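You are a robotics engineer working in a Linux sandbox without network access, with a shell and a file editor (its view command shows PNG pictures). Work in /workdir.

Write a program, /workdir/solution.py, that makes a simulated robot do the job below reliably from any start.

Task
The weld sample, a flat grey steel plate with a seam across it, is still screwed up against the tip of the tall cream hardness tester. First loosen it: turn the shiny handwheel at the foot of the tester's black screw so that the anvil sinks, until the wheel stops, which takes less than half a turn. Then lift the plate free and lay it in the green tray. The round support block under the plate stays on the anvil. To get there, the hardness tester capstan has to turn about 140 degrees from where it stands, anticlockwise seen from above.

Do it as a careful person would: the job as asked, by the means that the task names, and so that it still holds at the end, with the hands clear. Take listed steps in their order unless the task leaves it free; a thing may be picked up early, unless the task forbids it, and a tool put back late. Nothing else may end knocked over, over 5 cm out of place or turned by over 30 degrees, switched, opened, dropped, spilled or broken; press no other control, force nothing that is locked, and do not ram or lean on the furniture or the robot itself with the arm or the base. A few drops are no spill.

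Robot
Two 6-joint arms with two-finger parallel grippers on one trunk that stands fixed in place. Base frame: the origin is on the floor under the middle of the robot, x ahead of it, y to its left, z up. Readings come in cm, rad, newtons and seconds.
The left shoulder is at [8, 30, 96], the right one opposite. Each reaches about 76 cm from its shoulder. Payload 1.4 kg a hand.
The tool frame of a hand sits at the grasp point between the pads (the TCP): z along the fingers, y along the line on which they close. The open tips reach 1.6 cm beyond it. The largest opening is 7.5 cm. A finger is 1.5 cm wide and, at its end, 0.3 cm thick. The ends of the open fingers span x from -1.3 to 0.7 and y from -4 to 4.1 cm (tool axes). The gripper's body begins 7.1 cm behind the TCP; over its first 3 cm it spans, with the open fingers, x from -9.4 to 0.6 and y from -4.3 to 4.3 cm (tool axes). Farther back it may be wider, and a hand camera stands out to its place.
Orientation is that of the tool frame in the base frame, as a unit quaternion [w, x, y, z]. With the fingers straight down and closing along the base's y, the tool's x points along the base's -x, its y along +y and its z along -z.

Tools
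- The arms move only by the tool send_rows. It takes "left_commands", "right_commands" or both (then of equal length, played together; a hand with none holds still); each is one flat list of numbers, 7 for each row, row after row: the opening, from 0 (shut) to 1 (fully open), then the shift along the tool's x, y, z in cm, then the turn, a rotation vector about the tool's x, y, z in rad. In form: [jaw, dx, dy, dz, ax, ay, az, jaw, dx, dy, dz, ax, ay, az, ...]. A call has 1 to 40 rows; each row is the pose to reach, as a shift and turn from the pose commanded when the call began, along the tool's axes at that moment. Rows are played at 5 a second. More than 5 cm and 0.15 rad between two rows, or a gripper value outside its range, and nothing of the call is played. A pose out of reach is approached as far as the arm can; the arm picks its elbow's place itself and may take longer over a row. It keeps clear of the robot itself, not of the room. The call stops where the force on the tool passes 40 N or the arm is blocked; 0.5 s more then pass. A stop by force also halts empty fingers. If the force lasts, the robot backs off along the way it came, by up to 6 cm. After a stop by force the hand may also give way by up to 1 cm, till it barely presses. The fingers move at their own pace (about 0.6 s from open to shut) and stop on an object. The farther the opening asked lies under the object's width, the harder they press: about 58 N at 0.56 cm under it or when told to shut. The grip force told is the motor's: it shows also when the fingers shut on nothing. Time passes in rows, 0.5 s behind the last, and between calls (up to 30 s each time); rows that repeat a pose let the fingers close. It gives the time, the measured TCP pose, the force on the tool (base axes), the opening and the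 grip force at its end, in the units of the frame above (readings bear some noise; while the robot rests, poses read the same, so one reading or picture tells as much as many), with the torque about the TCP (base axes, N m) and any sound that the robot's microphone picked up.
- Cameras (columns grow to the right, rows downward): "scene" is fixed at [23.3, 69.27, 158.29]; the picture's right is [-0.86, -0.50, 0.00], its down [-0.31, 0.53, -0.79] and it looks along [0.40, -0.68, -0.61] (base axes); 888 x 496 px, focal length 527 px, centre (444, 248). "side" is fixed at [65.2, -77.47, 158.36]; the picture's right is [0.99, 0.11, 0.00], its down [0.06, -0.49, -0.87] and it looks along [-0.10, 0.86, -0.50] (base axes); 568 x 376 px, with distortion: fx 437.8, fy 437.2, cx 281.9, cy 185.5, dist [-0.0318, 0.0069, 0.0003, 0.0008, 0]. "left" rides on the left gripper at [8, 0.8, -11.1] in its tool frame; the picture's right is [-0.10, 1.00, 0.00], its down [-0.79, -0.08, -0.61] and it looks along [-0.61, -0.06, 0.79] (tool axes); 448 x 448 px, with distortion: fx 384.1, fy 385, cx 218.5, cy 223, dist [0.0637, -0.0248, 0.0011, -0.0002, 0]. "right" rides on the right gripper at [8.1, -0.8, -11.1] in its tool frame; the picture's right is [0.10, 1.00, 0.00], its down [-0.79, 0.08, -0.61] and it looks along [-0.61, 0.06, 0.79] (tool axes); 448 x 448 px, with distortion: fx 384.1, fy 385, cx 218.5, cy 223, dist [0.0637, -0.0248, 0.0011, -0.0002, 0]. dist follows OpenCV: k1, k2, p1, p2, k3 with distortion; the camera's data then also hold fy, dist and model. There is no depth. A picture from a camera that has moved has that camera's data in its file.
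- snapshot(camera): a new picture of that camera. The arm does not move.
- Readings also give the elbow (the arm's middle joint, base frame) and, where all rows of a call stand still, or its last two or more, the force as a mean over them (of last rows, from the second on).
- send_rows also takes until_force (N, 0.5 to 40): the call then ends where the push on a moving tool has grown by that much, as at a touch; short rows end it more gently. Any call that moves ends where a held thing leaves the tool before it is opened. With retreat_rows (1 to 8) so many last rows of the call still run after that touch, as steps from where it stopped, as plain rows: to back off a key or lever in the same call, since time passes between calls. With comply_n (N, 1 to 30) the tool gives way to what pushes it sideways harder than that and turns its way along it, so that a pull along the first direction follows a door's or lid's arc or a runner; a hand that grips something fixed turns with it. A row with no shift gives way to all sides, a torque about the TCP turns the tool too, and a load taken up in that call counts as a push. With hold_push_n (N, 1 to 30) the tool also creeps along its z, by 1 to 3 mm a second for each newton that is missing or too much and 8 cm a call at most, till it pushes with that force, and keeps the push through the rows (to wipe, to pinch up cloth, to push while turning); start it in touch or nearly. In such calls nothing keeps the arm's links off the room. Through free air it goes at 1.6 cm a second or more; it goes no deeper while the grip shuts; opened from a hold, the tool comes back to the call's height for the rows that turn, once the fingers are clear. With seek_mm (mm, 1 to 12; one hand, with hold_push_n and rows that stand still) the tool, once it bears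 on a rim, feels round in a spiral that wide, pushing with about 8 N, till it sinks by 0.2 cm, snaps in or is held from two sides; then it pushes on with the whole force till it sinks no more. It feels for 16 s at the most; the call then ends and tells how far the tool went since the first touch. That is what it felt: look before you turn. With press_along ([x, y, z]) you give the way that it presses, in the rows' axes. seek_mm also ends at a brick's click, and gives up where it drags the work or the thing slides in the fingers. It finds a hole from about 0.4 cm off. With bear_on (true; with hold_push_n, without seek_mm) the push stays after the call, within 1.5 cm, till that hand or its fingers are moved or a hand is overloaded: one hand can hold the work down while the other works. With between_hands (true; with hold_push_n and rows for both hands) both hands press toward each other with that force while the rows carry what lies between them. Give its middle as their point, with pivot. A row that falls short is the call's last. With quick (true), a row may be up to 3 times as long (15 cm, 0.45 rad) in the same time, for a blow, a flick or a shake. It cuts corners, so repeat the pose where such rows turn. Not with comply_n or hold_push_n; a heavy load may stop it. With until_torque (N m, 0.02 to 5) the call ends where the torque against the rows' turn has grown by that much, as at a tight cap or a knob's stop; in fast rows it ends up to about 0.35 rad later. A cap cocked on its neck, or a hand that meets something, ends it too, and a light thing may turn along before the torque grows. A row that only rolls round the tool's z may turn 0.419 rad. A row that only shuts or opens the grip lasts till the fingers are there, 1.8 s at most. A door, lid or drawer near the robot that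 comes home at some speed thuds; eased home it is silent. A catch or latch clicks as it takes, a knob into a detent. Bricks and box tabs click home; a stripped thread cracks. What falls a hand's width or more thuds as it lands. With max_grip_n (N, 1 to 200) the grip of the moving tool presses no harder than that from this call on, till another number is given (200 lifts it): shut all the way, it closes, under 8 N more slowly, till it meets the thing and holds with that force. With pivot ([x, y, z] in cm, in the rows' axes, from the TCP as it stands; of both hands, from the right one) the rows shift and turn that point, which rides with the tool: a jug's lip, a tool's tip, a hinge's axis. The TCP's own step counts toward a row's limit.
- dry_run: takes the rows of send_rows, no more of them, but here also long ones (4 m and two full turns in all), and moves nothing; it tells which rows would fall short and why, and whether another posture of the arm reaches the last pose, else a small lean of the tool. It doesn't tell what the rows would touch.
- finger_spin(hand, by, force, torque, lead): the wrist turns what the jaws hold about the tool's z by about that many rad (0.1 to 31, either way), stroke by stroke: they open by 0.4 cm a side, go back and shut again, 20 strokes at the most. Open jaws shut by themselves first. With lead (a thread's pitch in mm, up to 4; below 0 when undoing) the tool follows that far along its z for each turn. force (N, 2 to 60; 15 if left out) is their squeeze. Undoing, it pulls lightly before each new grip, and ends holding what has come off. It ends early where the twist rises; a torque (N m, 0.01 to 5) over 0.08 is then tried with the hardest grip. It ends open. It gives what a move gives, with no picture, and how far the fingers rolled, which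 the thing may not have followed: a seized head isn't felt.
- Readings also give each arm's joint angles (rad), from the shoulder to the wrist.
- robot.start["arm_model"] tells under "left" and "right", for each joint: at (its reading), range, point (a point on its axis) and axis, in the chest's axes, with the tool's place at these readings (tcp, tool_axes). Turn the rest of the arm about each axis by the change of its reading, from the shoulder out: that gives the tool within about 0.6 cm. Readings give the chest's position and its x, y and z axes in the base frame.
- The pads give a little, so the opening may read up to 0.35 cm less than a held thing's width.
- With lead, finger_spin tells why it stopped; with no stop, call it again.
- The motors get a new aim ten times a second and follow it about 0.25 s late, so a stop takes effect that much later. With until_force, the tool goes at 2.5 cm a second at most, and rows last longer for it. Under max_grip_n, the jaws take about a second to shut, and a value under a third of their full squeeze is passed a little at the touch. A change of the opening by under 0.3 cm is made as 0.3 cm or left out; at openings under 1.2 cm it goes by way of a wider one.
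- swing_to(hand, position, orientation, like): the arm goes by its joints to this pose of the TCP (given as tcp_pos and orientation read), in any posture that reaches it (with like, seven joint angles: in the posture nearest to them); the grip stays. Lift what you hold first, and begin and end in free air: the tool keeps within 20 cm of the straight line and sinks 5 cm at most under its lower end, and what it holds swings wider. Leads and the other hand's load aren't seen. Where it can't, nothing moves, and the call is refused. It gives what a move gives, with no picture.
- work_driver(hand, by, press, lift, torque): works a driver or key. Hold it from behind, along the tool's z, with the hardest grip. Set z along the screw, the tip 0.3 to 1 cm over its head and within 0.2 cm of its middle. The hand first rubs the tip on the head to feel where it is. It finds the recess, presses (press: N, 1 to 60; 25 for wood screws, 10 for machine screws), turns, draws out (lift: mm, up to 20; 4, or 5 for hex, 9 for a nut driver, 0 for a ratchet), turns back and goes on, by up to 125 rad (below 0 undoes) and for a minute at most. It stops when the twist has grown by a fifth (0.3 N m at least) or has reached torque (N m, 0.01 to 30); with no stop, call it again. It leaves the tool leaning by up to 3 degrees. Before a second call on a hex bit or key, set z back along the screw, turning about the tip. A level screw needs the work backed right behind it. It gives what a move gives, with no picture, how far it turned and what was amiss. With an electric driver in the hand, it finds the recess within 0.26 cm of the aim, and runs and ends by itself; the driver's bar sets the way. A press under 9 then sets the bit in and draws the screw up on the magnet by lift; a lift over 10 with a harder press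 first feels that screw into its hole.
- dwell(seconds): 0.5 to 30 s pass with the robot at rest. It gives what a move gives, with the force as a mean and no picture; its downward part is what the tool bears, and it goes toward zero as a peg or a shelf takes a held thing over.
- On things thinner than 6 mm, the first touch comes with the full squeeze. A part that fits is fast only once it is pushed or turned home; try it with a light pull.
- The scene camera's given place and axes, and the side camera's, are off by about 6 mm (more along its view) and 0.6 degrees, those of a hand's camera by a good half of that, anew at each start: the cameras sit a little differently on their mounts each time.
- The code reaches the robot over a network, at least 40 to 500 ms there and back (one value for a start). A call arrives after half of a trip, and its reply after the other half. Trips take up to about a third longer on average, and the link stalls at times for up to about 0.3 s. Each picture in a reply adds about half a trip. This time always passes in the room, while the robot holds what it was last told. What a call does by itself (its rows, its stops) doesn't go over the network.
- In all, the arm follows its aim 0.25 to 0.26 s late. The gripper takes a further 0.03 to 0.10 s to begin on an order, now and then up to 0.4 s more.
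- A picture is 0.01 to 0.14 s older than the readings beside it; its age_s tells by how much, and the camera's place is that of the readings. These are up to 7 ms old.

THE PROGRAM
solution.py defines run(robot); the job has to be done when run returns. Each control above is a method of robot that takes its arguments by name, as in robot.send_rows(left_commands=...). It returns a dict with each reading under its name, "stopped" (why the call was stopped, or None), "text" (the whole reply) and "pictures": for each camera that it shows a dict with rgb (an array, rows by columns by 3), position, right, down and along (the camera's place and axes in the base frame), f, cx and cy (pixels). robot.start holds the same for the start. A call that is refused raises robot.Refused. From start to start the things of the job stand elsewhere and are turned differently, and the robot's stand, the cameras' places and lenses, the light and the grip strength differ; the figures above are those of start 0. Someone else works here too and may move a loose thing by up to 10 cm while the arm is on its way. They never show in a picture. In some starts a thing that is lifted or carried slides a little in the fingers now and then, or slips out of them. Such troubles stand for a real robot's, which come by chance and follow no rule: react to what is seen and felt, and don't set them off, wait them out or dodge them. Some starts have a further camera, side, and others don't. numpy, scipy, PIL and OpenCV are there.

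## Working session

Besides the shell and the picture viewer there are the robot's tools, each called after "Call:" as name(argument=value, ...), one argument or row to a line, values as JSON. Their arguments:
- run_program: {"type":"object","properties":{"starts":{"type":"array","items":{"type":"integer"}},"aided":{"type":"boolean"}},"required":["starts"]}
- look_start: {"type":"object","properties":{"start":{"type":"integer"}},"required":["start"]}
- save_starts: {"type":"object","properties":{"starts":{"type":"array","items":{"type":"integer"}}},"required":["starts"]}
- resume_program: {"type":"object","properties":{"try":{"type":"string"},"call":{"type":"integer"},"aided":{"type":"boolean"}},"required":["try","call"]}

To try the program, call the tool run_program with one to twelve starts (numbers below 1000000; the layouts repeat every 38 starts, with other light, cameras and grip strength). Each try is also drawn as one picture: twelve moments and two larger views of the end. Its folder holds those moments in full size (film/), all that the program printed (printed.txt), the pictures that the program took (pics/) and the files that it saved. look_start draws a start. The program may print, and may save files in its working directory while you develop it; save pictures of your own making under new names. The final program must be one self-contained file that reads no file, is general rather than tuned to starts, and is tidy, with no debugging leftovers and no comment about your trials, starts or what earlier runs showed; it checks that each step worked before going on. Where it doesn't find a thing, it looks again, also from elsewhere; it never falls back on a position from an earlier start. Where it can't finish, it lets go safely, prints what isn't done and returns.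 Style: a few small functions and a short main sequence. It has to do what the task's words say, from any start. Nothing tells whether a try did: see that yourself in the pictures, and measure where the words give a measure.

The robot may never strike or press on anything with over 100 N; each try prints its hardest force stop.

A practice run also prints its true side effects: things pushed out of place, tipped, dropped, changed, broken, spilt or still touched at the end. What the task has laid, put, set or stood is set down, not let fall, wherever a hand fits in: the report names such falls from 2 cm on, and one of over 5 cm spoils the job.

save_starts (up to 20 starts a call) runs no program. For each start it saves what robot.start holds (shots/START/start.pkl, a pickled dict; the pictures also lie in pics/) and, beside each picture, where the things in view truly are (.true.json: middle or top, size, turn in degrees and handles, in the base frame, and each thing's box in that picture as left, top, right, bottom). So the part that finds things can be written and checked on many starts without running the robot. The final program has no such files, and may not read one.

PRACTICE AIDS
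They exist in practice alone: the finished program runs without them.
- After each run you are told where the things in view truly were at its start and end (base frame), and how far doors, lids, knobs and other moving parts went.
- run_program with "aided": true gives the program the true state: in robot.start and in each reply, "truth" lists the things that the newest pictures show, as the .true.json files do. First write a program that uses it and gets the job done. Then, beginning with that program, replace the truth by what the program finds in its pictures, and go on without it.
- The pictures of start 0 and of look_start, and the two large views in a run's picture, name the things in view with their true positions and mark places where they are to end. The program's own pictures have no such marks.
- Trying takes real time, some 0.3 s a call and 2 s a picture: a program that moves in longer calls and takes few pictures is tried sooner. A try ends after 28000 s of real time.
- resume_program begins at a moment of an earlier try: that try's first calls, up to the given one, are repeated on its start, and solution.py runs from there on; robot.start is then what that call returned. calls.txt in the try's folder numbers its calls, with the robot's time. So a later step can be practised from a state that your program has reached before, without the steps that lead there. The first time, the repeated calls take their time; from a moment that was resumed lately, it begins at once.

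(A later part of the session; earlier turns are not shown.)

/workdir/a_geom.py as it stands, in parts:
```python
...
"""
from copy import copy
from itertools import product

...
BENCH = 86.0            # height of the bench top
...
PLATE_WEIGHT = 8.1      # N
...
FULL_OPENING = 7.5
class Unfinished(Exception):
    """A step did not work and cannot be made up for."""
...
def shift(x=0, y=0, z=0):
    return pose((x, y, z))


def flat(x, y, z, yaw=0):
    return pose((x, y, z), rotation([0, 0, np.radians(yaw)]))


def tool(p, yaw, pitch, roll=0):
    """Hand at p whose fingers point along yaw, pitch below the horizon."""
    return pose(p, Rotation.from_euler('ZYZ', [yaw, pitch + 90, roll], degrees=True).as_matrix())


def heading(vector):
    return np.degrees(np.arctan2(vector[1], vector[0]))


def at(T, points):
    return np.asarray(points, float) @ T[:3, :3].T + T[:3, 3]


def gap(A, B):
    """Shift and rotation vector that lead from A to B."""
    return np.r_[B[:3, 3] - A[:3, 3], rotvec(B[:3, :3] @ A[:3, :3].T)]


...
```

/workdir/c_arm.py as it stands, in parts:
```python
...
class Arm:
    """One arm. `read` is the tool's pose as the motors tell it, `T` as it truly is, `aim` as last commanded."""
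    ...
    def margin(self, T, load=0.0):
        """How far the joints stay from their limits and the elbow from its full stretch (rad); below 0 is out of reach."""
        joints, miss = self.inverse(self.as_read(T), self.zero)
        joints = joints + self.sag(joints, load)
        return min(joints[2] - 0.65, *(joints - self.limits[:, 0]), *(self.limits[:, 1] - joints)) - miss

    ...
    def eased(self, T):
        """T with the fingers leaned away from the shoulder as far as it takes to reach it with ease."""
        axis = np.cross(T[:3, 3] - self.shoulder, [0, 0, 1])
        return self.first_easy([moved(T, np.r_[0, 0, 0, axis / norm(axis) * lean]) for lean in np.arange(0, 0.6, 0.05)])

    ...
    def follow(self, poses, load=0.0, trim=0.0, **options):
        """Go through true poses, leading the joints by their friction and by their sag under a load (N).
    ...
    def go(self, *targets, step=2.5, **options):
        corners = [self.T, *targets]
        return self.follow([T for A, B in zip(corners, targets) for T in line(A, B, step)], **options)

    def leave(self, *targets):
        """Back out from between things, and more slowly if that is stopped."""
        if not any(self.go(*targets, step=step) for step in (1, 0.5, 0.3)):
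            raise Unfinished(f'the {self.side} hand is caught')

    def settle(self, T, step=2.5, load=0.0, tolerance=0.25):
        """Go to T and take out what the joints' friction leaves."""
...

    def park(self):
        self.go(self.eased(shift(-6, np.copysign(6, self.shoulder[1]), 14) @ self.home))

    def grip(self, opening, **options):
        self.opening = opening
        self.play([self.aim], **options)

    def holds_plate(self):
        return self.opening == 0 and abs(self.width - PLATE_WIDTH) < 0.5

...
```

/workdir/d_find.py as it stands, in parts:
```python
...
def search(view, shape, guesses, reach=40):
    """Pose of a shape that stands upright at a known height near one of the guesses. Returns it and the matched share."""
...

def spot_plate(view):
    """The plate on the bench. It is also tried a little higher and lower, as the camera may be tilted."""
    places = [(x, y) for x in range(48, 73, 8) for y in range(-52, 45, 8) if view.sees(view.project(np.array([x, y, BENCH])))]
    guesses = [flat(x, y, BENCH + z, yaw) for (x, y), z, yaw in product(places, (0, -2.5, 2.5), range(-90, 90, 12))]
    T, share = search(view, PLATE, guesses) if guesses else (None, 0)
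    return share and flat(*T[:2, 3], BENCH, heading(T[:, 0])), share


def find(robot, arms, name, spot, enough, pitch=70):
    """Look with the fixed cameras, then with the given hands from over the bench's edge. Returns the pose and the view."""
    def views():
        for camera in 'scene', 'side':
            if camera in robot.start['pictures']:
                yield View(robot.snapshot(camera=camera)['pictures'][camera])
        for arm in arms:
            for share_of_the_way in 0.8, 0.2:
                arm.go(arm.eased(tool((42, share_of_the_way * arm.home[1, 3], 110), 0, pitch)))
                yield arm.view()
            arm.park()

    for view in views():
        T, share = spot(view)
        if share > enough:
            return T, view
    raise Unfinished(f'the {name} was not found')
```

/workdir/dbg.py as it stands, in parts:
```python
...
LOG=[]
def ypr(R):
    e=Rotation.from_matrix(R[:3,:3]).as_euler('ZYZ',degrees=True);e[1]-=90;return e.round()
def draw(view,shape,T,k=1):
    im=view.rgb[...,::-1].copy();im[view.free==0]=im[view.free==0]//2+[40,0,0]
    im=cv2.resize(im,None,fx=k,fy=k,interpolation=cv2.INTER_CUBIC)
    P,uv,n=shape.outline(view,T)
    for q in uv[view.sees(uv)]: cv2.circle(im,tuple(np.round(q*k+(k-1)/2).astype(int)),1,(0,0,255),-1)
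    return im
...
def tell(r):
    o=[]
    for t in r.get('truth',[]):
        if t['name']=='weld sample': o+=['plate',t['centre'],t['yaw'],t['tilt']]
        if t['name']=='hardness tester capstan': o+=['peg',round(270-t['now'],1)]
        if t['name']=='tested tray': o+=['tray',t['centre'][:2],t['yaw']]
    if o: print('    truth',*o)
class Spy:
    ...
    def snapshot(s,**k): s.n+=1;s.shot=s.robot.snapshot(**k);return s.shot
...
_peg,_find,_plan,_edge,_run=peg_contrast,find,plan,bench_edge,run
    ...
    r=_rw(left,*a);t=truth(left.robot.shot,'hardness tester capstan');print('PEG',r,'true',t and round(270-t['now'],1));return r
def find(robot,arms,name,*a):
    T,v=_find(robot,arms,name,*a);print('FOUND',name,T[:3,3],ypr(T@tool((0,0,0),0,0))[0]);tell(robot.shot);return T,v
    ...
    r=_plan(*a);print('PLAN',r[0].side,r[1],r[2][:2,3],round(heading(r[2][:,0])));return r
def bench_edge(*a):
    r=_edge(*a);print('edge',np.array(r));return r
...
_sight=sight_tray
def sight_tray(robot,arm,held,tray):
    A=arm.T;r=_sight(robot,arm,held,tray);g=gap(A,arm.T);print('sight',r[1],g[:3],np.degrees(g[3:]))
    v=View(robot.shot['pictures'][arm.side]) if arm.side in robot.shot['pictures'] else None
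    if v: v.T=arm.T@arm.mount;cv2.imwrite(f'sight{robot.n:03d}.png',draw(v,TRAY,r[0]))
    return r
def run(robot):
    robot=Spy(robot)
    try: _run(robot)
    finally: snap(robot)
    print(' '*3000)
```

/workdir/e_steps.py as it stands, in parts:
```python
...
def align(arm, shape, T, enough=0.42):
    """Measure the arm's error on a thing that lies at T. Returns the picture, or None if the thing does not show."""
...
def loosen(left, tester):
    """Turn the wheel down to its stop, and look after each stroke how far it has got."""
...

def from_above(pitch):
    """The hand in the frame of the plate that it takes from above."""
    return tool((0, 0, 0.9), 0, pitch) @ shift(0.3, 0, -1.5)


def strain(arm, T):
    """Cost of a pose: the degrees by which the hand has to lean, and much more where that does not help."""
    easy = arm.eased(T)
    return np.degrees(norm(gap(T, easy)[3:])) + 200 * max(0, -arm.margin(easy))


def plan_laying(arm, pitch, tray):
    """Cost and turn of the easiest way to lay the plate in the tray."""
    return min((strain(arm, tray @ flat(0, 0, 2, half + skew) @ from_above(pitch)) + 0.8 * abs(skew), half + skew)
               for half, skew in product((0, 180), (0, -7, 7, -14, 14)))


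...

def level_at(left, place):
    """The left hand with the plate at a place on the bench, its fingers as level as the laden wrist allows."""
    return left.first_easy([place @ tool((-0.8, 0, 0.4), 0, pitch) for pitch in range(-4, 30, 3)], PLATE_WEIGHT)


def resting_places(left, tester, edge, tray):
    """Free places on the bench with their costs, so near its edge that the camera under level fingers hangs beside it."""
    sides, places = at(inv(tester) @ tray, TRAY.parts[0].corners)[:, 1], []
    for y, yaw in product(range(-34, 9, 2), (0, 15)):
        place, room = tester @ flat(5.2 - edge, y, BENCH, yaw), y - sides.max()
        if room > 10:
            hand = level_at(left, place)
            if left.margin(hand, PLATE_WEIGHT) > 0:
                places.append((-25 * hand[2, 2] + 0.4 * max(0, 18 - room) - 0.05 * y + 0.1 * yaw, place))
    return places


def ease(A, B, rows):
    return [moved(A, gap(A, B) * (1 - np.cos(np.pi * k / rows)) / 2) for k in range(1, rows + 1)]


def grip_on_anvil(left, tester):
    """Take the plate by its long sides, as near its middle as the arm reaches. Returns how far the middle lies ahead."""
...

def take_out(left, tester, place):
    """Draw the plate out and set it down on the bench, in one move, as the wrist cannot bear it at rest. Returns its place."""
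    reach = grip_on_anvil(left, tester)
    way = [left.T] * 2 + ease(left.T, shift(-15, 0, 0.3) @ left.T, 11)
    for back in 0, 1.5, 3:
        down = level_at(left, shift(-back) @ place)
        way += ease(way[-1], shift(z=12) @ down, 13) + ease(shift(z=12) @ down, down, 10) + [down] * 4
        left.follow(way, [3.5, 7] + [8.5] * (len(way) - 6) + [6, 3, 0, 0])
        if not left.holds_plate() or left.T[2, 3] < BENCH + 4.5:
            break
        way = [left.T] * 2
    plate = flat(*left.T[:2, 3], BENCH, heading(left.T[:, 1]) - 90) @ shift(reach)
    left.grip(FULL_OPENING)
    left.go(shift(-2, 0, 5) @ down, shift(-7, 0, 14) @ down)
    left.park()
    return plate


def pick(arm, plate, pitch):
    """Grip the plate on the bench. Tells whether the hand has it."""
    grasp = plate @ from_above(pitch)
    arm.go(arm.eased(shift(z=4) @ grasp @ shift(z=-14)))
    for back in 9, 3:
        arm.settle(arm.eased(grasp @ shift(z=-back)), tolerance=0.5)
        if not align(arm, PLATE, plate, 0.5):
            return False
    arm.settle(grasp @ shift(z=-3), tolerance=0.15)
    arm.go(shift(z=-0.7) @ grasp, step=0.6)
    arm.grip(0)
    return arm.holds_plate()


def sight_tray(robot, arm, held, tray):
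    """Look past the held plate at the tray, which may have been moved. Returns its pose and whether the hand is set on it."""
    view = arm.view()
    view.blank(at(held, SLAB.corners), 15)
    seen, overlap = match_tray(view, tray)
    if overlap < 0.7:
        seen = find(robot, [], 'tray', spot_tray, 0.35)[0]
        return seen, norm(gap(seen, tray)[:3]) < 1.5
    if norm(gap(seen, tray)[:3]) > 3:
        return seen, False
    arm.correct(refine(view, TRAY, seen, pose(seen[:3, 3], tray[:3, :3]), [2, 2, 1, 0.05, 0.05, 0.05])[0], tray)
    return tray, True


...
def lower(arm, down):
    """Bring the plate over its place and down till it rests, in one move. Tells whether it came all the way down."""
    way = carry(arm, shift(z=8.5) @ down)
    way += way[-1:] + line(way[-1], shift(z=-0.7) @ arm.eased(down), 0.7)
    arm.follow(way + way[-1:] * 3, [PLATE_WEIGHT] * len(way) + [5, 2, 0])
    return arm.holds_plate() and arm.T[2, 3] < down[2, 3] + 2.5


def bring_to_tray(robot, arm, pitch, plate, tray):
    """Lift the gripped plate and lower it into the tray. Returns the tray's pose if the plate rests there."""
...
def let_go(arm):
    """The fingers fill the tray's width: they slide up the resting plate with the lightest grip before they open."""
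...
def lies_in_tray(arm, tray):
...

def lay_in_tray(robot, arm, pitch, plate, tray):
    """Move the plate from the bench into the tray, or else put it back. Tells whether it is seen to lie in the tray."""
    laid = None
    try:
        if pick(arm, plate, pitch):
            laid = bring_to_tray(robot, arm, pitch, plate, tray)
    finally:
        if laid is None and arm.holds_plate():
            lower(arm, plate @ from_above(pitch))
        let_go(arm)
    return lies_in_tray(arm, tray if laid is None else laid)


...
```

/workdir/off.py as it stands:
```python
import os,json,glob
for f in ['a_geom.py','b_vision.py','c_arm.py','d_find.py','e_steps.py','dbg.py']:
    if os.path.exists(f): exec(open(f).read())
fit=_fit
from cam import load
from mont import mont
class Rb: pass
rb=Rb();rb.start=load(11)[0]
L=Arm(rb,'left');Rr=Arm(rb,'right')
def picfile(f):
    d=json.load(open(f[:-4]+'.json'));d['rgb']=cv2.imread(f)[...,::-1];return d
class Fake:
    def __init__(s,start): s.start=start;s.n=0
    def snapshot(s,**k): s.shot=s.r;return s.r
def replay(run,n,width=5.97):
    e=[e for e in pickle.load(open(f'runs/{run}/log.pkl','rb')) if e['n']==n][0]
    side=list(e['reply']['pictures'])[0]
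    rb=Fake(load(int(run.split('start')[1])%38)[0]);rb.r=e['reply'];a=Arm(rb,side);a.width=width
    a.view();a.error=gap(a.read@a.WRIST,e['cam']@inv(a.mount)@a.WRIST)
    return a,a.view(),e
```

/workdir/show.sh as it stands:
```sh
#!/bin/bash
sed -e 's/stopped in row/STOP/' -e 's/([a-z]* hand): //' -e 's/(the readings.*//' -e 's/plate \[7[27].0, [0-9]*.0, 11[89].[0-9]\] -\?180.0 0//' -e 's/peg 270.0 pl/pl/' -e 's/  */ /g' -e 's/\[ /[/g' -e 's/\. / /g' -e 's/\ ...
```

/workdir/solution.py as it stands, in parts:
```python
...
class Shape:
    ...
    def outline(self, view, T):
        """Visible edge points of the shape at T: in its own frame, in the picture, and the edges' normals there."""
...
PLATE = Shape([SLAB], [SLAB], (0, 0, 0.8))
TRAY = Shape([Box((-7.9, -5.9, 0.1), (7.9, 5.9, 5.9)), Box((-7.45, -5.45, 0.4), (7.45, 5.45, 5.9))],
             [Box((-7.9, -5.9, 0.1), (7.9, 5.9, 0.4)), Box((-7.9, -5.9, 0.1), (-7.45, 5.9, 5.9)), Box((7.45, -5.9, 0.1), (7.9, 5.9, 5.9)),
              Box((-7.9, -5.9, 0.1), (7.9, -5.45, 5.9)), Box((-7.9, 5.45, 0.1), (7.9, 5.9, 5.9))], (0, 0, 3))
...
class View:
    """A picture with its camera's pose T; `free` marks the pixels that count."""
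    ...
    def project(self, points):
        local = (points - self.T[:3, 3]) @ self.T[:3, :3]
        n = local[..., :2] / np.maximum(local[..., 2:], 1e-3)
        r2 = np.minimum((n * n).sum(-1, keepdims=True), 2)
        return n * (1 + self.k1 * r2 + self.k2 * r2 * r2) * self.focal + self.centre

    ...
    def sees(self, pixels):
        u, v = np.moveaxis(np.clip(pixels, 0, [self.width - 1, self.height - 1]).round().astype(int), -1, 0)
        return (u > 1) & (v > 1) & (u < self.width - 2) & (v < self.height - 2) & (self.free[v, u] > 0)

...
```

```bash
cd /workdir && ./show.sh 019_start50 150 | sed -n '/^PLAN/,$p' | sed -n '7,40p'; echo; ./show.sh 019_start3 150 | sed -n '/^#7[0-9] grip/,$p' | head -48
```

```text
#61 grip 0 5.97 60.1 
#62 l40 [55.7 6 111.1] [2 -18 -10] e [0.4 3 24.7] lag 0.0 F [-1 -0 0] w 0.0 sl 1.56 STOP 25 (left): the held thing left the tool; the commanded pose i
 truth peg 265.8 plate [59.3, 7.3, 86.8] -179.0 0 tray [61.9, -14.8] 179.0
#64 grip 7.5 7.49 0.1 
#65 l14 [48.1 3 100.2] [-0 -4 -0] e [-0.2 -0.1 -0.2] lag 0.4 F [4 -4 -2] w 7.49 sl 1.83 
#66 l15 [33.5 36 103.1] [16 80 17] e [0.2 0 0.1] lag 0.2 F [-0 -1 -1] w 7.49 sl 1.15 
#67 r19 [48.3 6.4 102.2] [4 44 8] e [0 0.2 -0.4] lag 0.2 F [-5 -7 -3] w 7.49 sl 0.54 
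#68 r4 [52.2 6.1 94.7] [1 48 3] e [0.7 -0.1 -0 ] lag 0.4 F [-10 -11 -3] w 7.49 sl 0.45 
#72 fit 0.84 [1.7 2.1 0.5] [-1.1 -2.5 3.1]
#73 r3 [55.6 5.7 89.7] [3 43 7] e [0.2 -0.3 -0.4] lag 0.3 F [-9 -8 -1] w 7.49 sl 0.52 
#75 fit 0.82 [-0.1 0.4 0.1] [0.3 -0 -0.2]
#76 r2 [54.3 5 89 ] [-1 50 1] e [-1 -1.1 -1.2] lag 0.6 F [3 3 0] w 7.49 sl 0.14 
#80 r8 [55.8 4.8 88.3] [1 48 2] e [-1.5 -1.2 1.1] lag 2.3 F [-11 -8 3] w 7.49 sl 0.21 
#81 grip 0 5.97 59.9 
#82 r24 [53.4 -13.9 97.6] [-3 45 -0] e [0.3 -0.3 -0.5] lag 7.0 F [7 5 -5] w 5.97 sl 1.19 load 8.8
#83 match 0.97 [-0.4 -3.7] -3.0 truth peg 265.8 plate [56.7, -11.7, 96.0] -180.0 0 tray [61.9, -14.8] 179.0
sight False [0 -0 -0] [-0 0 0.1]
#84 r5 [52.8 -17.1 97.9] [-6 45 0] e [0.3 -0.3 -0.3] lag 6.6 F [10 5 -4] w 5.97 sl 1.28 load 8.9
#85 match 0.96 [0.3 0 ] 0.0 truth peg 265.8 plate [56.2, -15.0, 96.2] 177.0 1 tray [61.9, -14.8] 179.0
sight True [-0 -0 -0.1] [0.2 1.5 -0.4]
#86 r25 [59.3 -17.5 88.4] [-5 48 0] e [0.8 -0.1 0.8] lag 2.1 F [-5 -0 4] w 5.97 sl 1.16 load -1.0
 truth peg 265.8 plate [62.9, -15.5, 87.2] 178.0 1 tray [61.7, -15.3] -179.0
#88 grip 0 6.01 5.7 
#89 r2 [58.9 -17.6 88.7] [-6 50 -1] e [-0.4 -0.1 -0.6] lag 2.6 F [-2 0 -3] w 6.01 sl 1.13 load 2.8
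#90 r1 [58.9 -17.6 88.7] [-6 50 -1] e [-0.4 -0.1 -0.6] lag 2.9 F [-2 -1 -3] w 6.01 sl 1.13 load 4.1
#91 r1 [59 -17.7 88.8] [-6 49 -1] e [-0.3 -0.2 -0.5] lag 3.6 F [8 4 -1] w 6.01 sl 1.14 load 4.6
#92 r1 [59 -17.6 88.9] [-6 50 -1] e [-0.3 -0.1 -0.5] lag 4.9 F [-11 -3 -7] w 6.01 sl 1.13 load 6.1
#93 r1 [59.2 -17.7 89.1] [-6 49 -1] e [-0.2 -0.2 -0.2] lag 4.9 F [6 4 -5] w 6.01 sl 1.13 load 6.6
#94 r1 [59.4 -17.4 89.3] [-6 48 -0] e [0.1 0.1 -0.1] lag 5.5 F [-1 -1 -5] w 6.01 sl 1.13 load 6.6
 truth peg 265.8 plate [62.8, -15.6, 87.2] 178.0 0 tray [61.7, -15.3] -179.0
#96 grip 6.35 6.3 0.0 
#97 r7 [61.4 -17.1 97.4] [-5 44 2] e [0.3 -0.1 -0.6] lag 1.7 F [-6 -1 -4] w 6.3 sl 0.88 
#98 grip 7.5 7.49 0.1 
#99 r6 [52.5 -19.9 100.8] [13 68 0] e [0.3 -0.2 -0.2] lag 0.2 F [1 1 1] w 7.49 sl 0.52 
```

View /workdir/runs/019_start2/film.png

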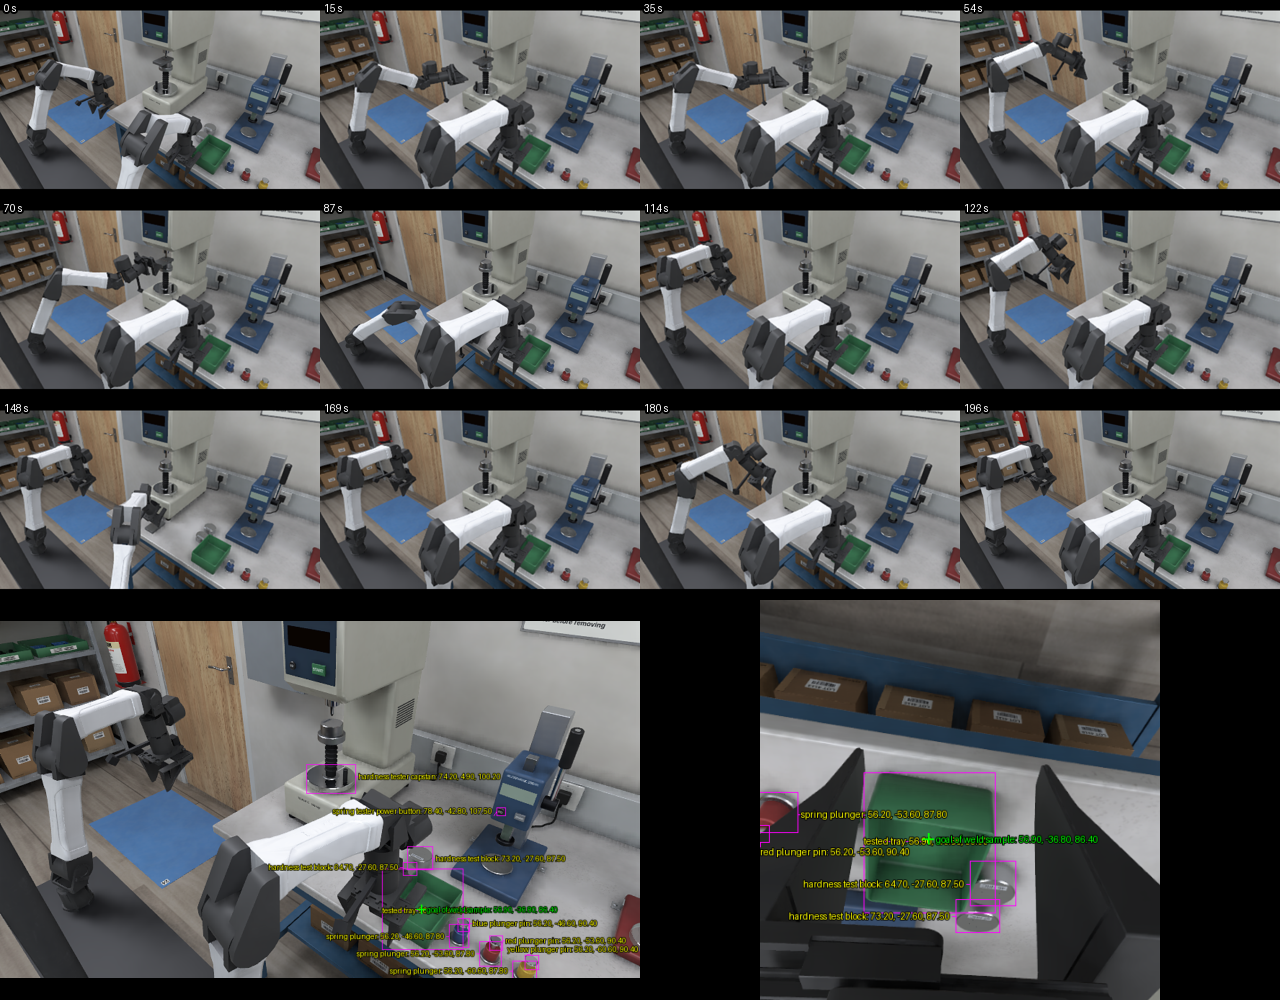

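```bash
cd /workdir && ls runs/019_start2/pics | grep png | tr '\n' ' '; cat mont.py; ./show.sh 019_start3 150 | sed -n '/^#80 grip/,$p' | head -44
```

```text
000_left.png 000_right.png 000_scene.png 000_side.png 001_scene.png 006_left.png 008_left.png 011_left.png 018_left.png 020_left.png 023_left.png 026_left.png 035_left.png 038_left.png 039_scene.png 042_left.png 045_left.png 060_scene.png 070_right.png 073_right.png 079_right.png 082_scene.png 083_scene.png 084_side.png 087_left.png 089_left.png 093_right.png 099_right.png 103_right.png 113_scene.png 118_right.png 121_scene.png 122_scene.png 123_side.png 125_left.png 128_left.png 131_right.png 134_right.png 138_scene.png import sys,glob,cv2,numpy as np
def mont(files,out,cols=4,h=448):
    ims=[]
    for f in files:
        im=cv2.imread(f) if isinstance(f,str) else f
        im=cv2.resize(im,(int(im.shape[1]*h/im.shape[0]),h),interpolation=cv2.INTER_AREA if h<im.shape[0] else cv2.INTER_CUBIC)
        if isinstance(f,str): cv2.putText(im,f.split('/')[-1][:-4],(4,16),0,.5,(0,255,255),1)
        ims.append(im)
    w=max(i.shape[1] for i in ims);ims=[np.pad(i,((0,0),(0,w-i.shape[1]),(0,0))) for i in ims]
    while len(ims)%cols: ims.append(ims[0]*0)
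    cv2.imwrite(out,np.vstack([np.hstack(ims[i:i+cols]) for i in range(0,len(ims),cols)]))
if __name__=='__main__':
    mont(sys.argv[4:],sys.argv[1],int(sys.argv[2]),int(sys.argv[3]))
#80 grip 0 5.98 51.7 
#81 r31 [55 11.9 98.2] [18 34 7] e [5.7 32.5 -0 ] lag 0.0 F [-2 -3 -2] w 0.0 sl 0.66 STOP 7 (right): the held thing left the tool; the commanded pose 
 truth plate [53.1, 10.2, 86.8] -164.0 0 tray [56.9, -19.6] 179.0
#83 grip 6.35 6.32 0.0 
#85 grip 7.5 7.5 0.1 
#86 r15 [48.9 -22.5 100.9] [10 68 -0] e [0 -0 -0.1] lag 0.3 F [-4 1 -1] w 7.5 sl 1.00 
#87 match 0.96 [-0.4 1.5] 2.1 truth plate [53.1, 10.2, 86.8] -164.0 0 tray [56.9, -19.6] 179.0
#88 r9 [33.4 -36 102.4] [-21 87 -21] e [-0.4 0 -0 ] lag 0.3 F [4 0 1] w 7.5 sl 1.29 
FOUND tray [57.7 -20.8 86 ] -2.0
 truth plate [53.1, 10.2, 86.8] -164.0 0 tray [56.9, -19.6] 179.0
FOUND plate [53.9 11.1 86 ] 16.0
 truth plate [53.1, 10.2, 86.8] -164.0 0 tray [56.9, -19.6] 179.0
PLAN right 45 [53.9 11.1] 16
#92 r19 [43.1 8.2 101.9] [16 45 0] e [-0 0.2 0.2] lag 0.4 F [-3 -7 -3] w 7.5 sl 0.90 
#93 r4 [46.4 8.7 93.9] [15 45 -0] e [-0.1 -0.3 -0.2] lag 0.9 F [-1 -1 1] w 7.5 sl 1.03 
#94 fit 0.91 [0.4 -0.3 -0.2] [-0 0.5 0.1]
#95 r3 [50.8 10.1 90.1] [15 45 -0] e [0.2 -0.1 0.2] lag 0.5 F [-6 -7 0] w 7.5 sl 0.85 
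#96 fit 0.85 [-0.3 0.1 0 ] [-0 -0.4 -0 ]
#101 r6 [52.8 10.8 87.9] [16 45 0] e [0.2 0.1 0.8] lag 1.1 F [-8 -8 1] w 7.5 sl 0.77 
#102 grip 0 5.98 51.8 
#103 r31 [49.3 -20.7 98.3] [-2 44 -0] e [0 -0.2 0.1] lag 5.7 F [6 2 -4] w 5.95 sl 1.64 load 7.8
#104 match 0.96 [0.4 2.8] 12.6 truth plate [48.9, -21.4, 96.9] 179.0 3 tray [56.9, -19.6] 179.0
sight True [-0.3 -1.7 0.2] [1.5 0.2 -1.8]
#105 r26 [57.6 -20.9 88.7] [-2 43 1] e [0.5 -0.1 1.2] lag 2.3 F [-1 2 6] w 5.95 sl 1.53 load -1.8
 truth plate [57.7, -20.1, 87.2] -180.0 0 tray [56.8, -19.9] -180.0
#107 grip 0 5.98 5.3 
#108 r2 [57.5 -20.9 88.9] [-1 43 0] e [-0.1 -0 -0.8] lag 2.6 F [3 2 -5] w 6.01 sl 1.51 load 1.3
#109 r1 [57.4 -20.7 89 ] [-1 43 0] e [-0.2 0.1 -0.7] lag 3.3 F [2 0 -8] w 6.01 sl 1.51 load 2.3
#110 r1 [57.5 -21 89 ] [-2 43 0] e [-0.1 -0.1 -0.7] lag 4.1 F [2 1 -7] w 6.01 sl 1.51 load 3.5
#111 r1 [57.4 -20.7 89.1] [-1 43 0] e [-0.2 0.1 -0.6] lag 4.9 F [5 0 -9] w 6.01 sl 1.51 load 4.7
#112 r1 [57.5 -20.9 89.3] [-2 43 0] e [-0.1 -0.1 -0.4] lag 5.6 F [9 1 -6] w 6.01 sl 1.51 load 5.6
#113 r1 [60.1 -20.5 93.9] [-1 34 3] e [2.4 0.4 4.2] lag 0.0 F [-1 -1 -2] w 4.99 sl 1.48 STOP 1 (right): the held thing left the tool; the commanded po
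 truth plate [57.5, -20.2, 87.2] -180.0 0 tray [56.8, -19.9] -180.0
#115 grip 6.35 6.39 0.0 
#116 r5 [60 -20.7 98 ] [-1 35 3] e [-0 -0.1 -0 ] lag 1.0 F [0 0 -5] w 6.39 sl 1.37 
#117 grip 7.5 7.5 0.0 
#118 r7 [48.9 -22.5 101.1] [11 68 0] e [0 -0.1 0.1] lag 0.3 F [-10 -1 -5] w 7.5 sl 0.96 
#119 match 0.87 [-0.5 0.3] 0.9 truth plate [57.5, -20.2, 87.2] -180.0 0 tray [56.8, -19.9] -180.0
#121 r9 [33.5 -36.1 102.2] [-111 90 -111] e [-0.2 -0.1 -0.2] lag 0.5 F [3 -0 2] w 7.5 sl 1.25 
 truth plate [57.5, -20.2, 87.2] -180.0 0 tray [56.8, -19.9] -180.0
 
```

```bash
cd /workdir && P=runs/019_start2/pics; python3 - <<'EOF'
import cv2,numpy as np
P='/workdir/runs/019_start2/pics/'
r=lambda n:cv2.imread(P+n+'.png')
top=np.hstack([r('122_scene'),np.pad(r('123_side'),((0,120),(0,0),(0,0)))])
bot=np.hstack([cv2.resize(r(n),(364,364),interpolation=cv2.INTER_AREA) for n in ['125_left','128_left','131_right','134_right']])
cv2.imwrite('/workdir/m.png',np.vstack([top,bot]))
EOF
```

```text
(no output)
```

View /workdir/m.png

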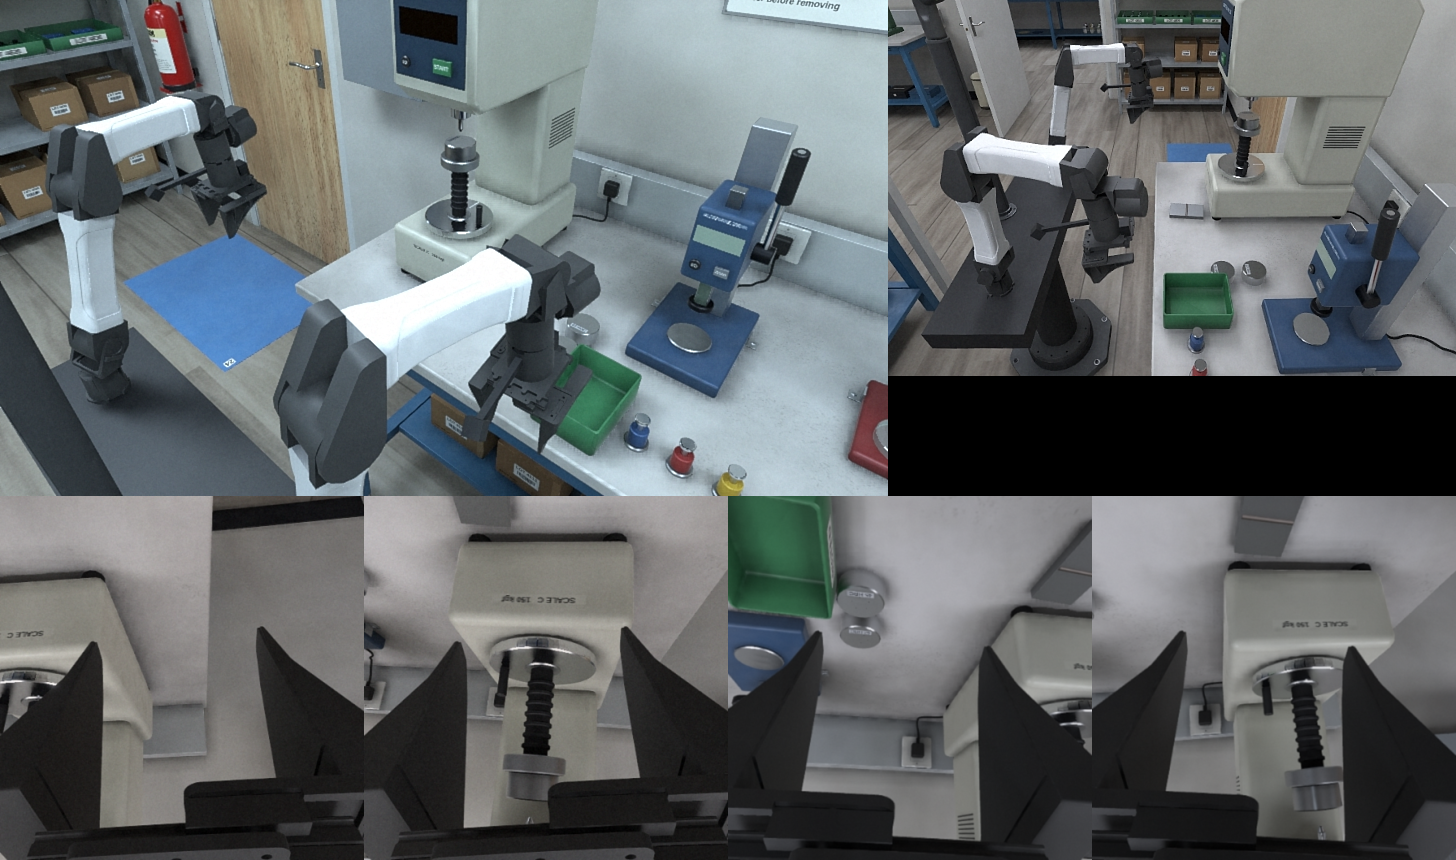

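```bash
cd /workdir && python3 - <<'EOF'
s=open('d_find.py').read()
a=s.index('def spot_plate')
new='''def spot_plate(view):
    """The plate on the bench, and the matched share of its whole outline.

    It is also tried a little higher and lower, as the camera may be tilted.
    """
    places = [(x, y) for x in range(48, 73, 6) for y in range(-54, 49, 6) if view.sees(view.project(np.array([x, y, BENCH])))]
    guesses = [flat(x, y, BENCH + z, yaw) for (x, y), z, yaw in product(places, (0, -2.5, 2.5), range(-90, 90, 10))]
    if not guesses:
        return None, 0
    T, share = search(view, PLATE, guesses)
    return flat(*T[:2, 3], BENCH, heading(T[:, 0])), share * view.sees(PLATE.outline(view, T)[1]).mean()


def fixed_views(robot):
    for camera in 'scene', 'side':
        if camera in robot.start['pictures']:
            yield View(robot.snapshot(camera=camera)['pictures'][camera])


def hand_views(arms, pitch=60):
    """Pictures along the bench from over its edge; the hand is parked again before they are used."""
    for arm in arms:
        views = []
        for share_of_the_way in 1.0, 0.6, 0.1:
            arm.go(arm.eased(tool((38, share_of_the_way * arm.home[1, 3], 104), 0, pitch)))
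            views.append(arm.view())
        arm.park()
        yield from views[::-1]


def find(name, spot, enough, *views):
    """Look at one picture after another till the thing shows. Returns its pose and that picture."""
    for view in chain(*views):
        T, share = spot(view)
        if share > enough:
            return T, view
    raise Unfinished(f'the {name} was not found')
'''
open('d_find.py','w').write(s[:a]+new)

s=open('a_geom.py').read()
s=s.replace("from itertools import product","from itertools import chain, product")
open('a_geom.py','w').write(s)

s=open('c_arm.py').read()
s=s.replace("""    def park(self):
""","""    def park(self):
        self.error = np.zeros(6)
""")
open('c_arm.py','w').write(s)

s=open('e_steps.py').read()
a=s.index('def plan_laying'); b=s.index('def level_at')
s=s[:a]+'''def plan_laying(arm, pitch, goal):
    """Cost and turn of the easiest way to lay the plate down at the goal."""
    return min((strain(arm, goal @ flat(0, 0, 2, half + skew) @ from_above(pitch)) + 0.8 * abs(skew), half + skew)
               for half, skew in product((0, 180), (0, -7, 7, -14, 14)))


def plan(arms, places, goal):
    """The easiest way to the goal from any of these places of the plate, each with its own cost."""
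    ways = [Way(np.inf, None, None, None)]
    for arm, pitch in product(arms, (60, 55, 50, 45)):
        laying = plan_laying(arm, pitch, goal)[0] + 0.3 * (60 - pitch)
        for cost, plate in places if laying < 60 else []:
            picking = 100 * max(0, 0.15 - arm.margin(shift(z=2) @ plate @ from_above(pitch)))
            ways.append(Way(cost + picking + laying, arm, pitch, plate))
    return min(ways, key=lambda way: way.cost)


'''+s[b:]
s=s.replace('''def from_above(pitch):''','''Way = namedtuple('Way', 'cost arm pitch plate')


def from_above(pitch):''')
a=s.index('def resting_places'); b=s.index('def ease(')
s=s[:a]+'''def resting_place(arms, tester, edge, tray):
    """A free place on the bench, on the way to the tray and so near the edge that the camera under level fingers hangs beside it."""
    sides, places = at(inv(tester) @ tray, TRAY.parts[0].corners)[:, 1], []
    for y, yaw in product(range(-34, 9, 2), (0, 15)):
        place, room = tester @ flat(5.2 - edge, y, BENCH, yaw), y - sides.max()
        if room > 10:
            hand = level_at(arms[0], place)
            if arms[0].margin(hand, PLATE_WEIGHT) > 0:
                places.append((-25 * hand[2, 2] + 0.4 * max(0, 18 - room) - 0.05 * y + 0.1 * yaw, place))
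    way = plan(arms, places, tray)
    if way.cost > 100:
        raise Unfinished('no hand can bring the plate to the tray')
    return way.plate


'''+s[b:]
a=s.index('def take_out'); b=s.index('def sight_tray')
s=s[:a]+'''def take_out(left, tester, place):
    """Draw the plate out and set it down on the bench, in one move, as the wrist cannot bear it at rest.

    Returns where it lies, or None if it slipped out on the way.
    """
    reach = grip_on_anvil(left, tester)
    way = [left.T] * 2 + ease(left.T, shift(-15, 0, 0.3) @ left.T, 11)
    for back in 0, 1.5, 3:
        down = level_at(left, shift(-back) @ place)
        way += ease(way[-1], shift(z=12) @ down, 13) + ease(shift(z=12) @ down, down, 10) + [down] * 4
        left.follow(way, [3.5, 7] + [8.5] * (len(way) - 6) + [6, 3, 0, 0])
        if not left.holds_plate() or left.T[2, 3] < BENCH + 4.5:
            break
        way = [left.T] * 2
    plate = flat(*left.T[:2, 3], BENCH, heading(left.T[:, 1]) - 90) @ shift(reach) if left.holds_plate() else None
    left.grip(FULL_OPENING)
    rise = max(0, BENCH + 15 - left.T[2, 3])
    left.leave(shift(-2, 0, rise / 3) @ left.T, shift(-7, 0, rise) @ left.T)
    left.park()
    return plate


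def pick(arm, pitch, plate):
    """Grip the plate on the bench, and look on the way whether it still lies there. Tells whether the hand has it."""
    grasp = plate @ from_above(pitch)
    arm.go(arm.eased(shift(z=4) @ grasp @ shift(z=-14)))
    for back in 9, 3, 3, 3:
        arm.settle(arm.eased(grasp @ shift(z=-back)), tolerance=0.5)
        before = arm.T
        if not align(arm, PLATE, plate, 0.6):
            return False
        if back == 3 and norm(gap(before, arm.T)[:3]) < 1:
            break
    arm.settle(grasp @ shift(z=-3), tolerance=0.15)
    arm.go(shift(z=-0.7) @ grasp, step=0.6)
    arm.grip(0)
    return arm.holds_plate()


'''+s[b:]
s=s.replace("seen = find(robot, [], 'tray', spot_tray, 0.35)[0]","seen = find('tray', spot_tray, 0.35, fixed_views(robot))[0]")
a=s.index('def lay_in_tray')
s=s[:a]+'''def lay_in_tray(robot, way, tray):
    """Move the plate from the bench into the tray, or else put it back. Tells whether it is seen to lie in the tray."""
    _, arm, pitch, plate = way
    picked, laid = pick(arm, pitch, plate), None
    try:
        laid = bring_to_tray(robot, arm, pitch, plate, tray) if picked else None
    finally:
        if laid is None and arm.holds_plate():
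            lower(arm, plate @ from_above(pitch))
        let_go(arm)
    return picked and lies_in_tray(arm, tray if laid is None else laid)


def hand_on(way, place):
    """Move the plate to a place on the bench from which the other hand can take it."""
    _, arm, pitch, plate = way
    if pick(arm, pitch, plate):
        lower(arm, place @ flat(0, 0, 0, plan_laying(arm, pitch, place)[1]) @ from_above(pitch))
    let_go(arm)


def move_plate(robot, arms, tester, edge):
    """Take the plate out and lay it in the tray. Whenever it is lost or has been moved, look for it anew."""
    def find_tray():
        return find('tray', spot_tray, 0.45, fixed_views(robot), hand_views(arms[::-1]))[0]

    plate = take_out(arms[0], tester, resting_place(arms, tester, edge, find_tray()))
    for _ in range(7):
        if plate is None:
            plate = find('plate', spot_plate, 0.55, hand_views(arms[::-1]), fixed_views(robot))[0]
        tray, either_end = find_tray(), [(0, plate), (0, plate @ flat(0, 0, 0, 180))]
        way = plan(arms, either_end, tray)
        if way.cost > 30:
            place = resting_place(arms, tester, edge, tray)
            detour = plan(arms, either_end, place)
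            if detour.cost + 25 < way.cost and norm(gap(plate, place)[:3]) > 4:
                way, tray = detour, None
        if way.cost > 100:
            raise Unfinished('the plate lies out of reach')
        if tray is None:
            hand_on(way, place)
        elif lay_in_tray(robot, way, tray):
            return
        way.arm.park()
        plate = None
    raise Unfinished('the plate is not in the tray')


def run(robot):
    left, right = arms = Arm(robot, 'left'), Arm(robot, 'right')
    try:
        tester, view = find('tester', spot_tester, 0.4, fixed_views(robot), hand_views(arms, 35))
        _, yaw, edge = bench_edge(view, tester)
        tester = flat(*tester[:2, 3], 0, yaw)
        right.park()
        left.park()
        loosen(left, tester)
        move_plate(robot, arms, tester, edge)
    except (Unfinished, robot.Refused) as trouble:
        print('Not done:', trouble)
    for arm in arms:
        arm.park()
'''
open('e_steps.py','w').write(s)
s=open('a_geom.py').read()
s=s.replace("from copy import copy","from collections import namedtuple\nfrom copy import copy")
open('a_geom.py','w').write(s)

s=open('dbg.py').read()
a=s.index('def find(robot'); b=s.index('def bench_edge')
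s=s[:a]+'''ROBOT=[]
def find(name,spot,enough,*views):
    def sp(v):
        T,sh=spot(v)
        if name=='plate' or sh<=enough:
            print('  spot',name,getattr(v,'n',''),'%.2f'%sh,T is not None and T[:2,3],T is not None and round(heading(T[:,0])))
            if T is not None and name=='plate': cv2.imwrite(f'spot{getattr(v,"n",ROBOT[0].n):03d}.png',draw(v,PLATE,T))
        if name=='plate' and hasattr(v,'reply'):
            LOG.append(dict(n=v.n,reply=v.reply,cam=v.T,free=np.packbits(v.free),guesses=[],T=T,share=sh,parts=0));pickle.dump(LOG,open('log.pkl','wb'))
        return T,sh
    T,v=_find(name,sp,enough,*views);print('FOUND',name,T[:2,3],round(heading(T[:,0])),end='');tell(getattr(v,'reply',ROBOT[0].shot));return T,v
def plan(*a):
    r=_plan(*a)
    if r.arm: print('PLAN %.0f'%r.cost,r.arm.side,r.pitch,r.plate[:2,3],round(heading(r.plate[:,0])))
    return r
'''+s[b:]
s=s.replace("    robot=Spy(robot)\n","    robot=Spy(robot);ROBOT.append(robot)\n")
s=s.replace("    if o: print('    truth',*o)","    print('    truth',*o)")
open('dbg.py','w').write(s)
EOF
./build.sh dbg.py && python3 -c "
import ast;ast.parse(open('solution.py').read())" && python3 - <<'EOF'
import os;os.chdir('/workdir')
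exec(open('off.py').read())
for a in L,Rr:
  for p in 60,35:
    for f in 1,.6,.1:
        T=tool((38,f*a.home[1,3],104),0,p);print(a.side,p,f,round(a.margin(T),2),ypr(a.eased(T)))
EOF
```

```text
left 60 1 0.53 [ 0. 60.  0.]
left 60 0.6 0.5 [ 0. 60.  0.]
left 60 0.1 0.32 [ 0. 60.  0.]
left 35 1 0.84 [ 0. 35.  0.]
left 35 0.6 0.93 [ 0. 35.  0.]
left 35 0.1 0.81 [ 0. 35.  0.]
right 60 1 0.53 [ 0. 60.  0.]
right 60 0.6 0.5 [ 0. 60.  0.]
right 60 0.1 0.32 [ 0. 60.  0.]
right 35 1 0.84 [ 0. 35.  0.]
right 35 0.6 0.94 [ 0. 35.  0.]
right 35 0.1 0.82 [ 0. 35.  0.]
```

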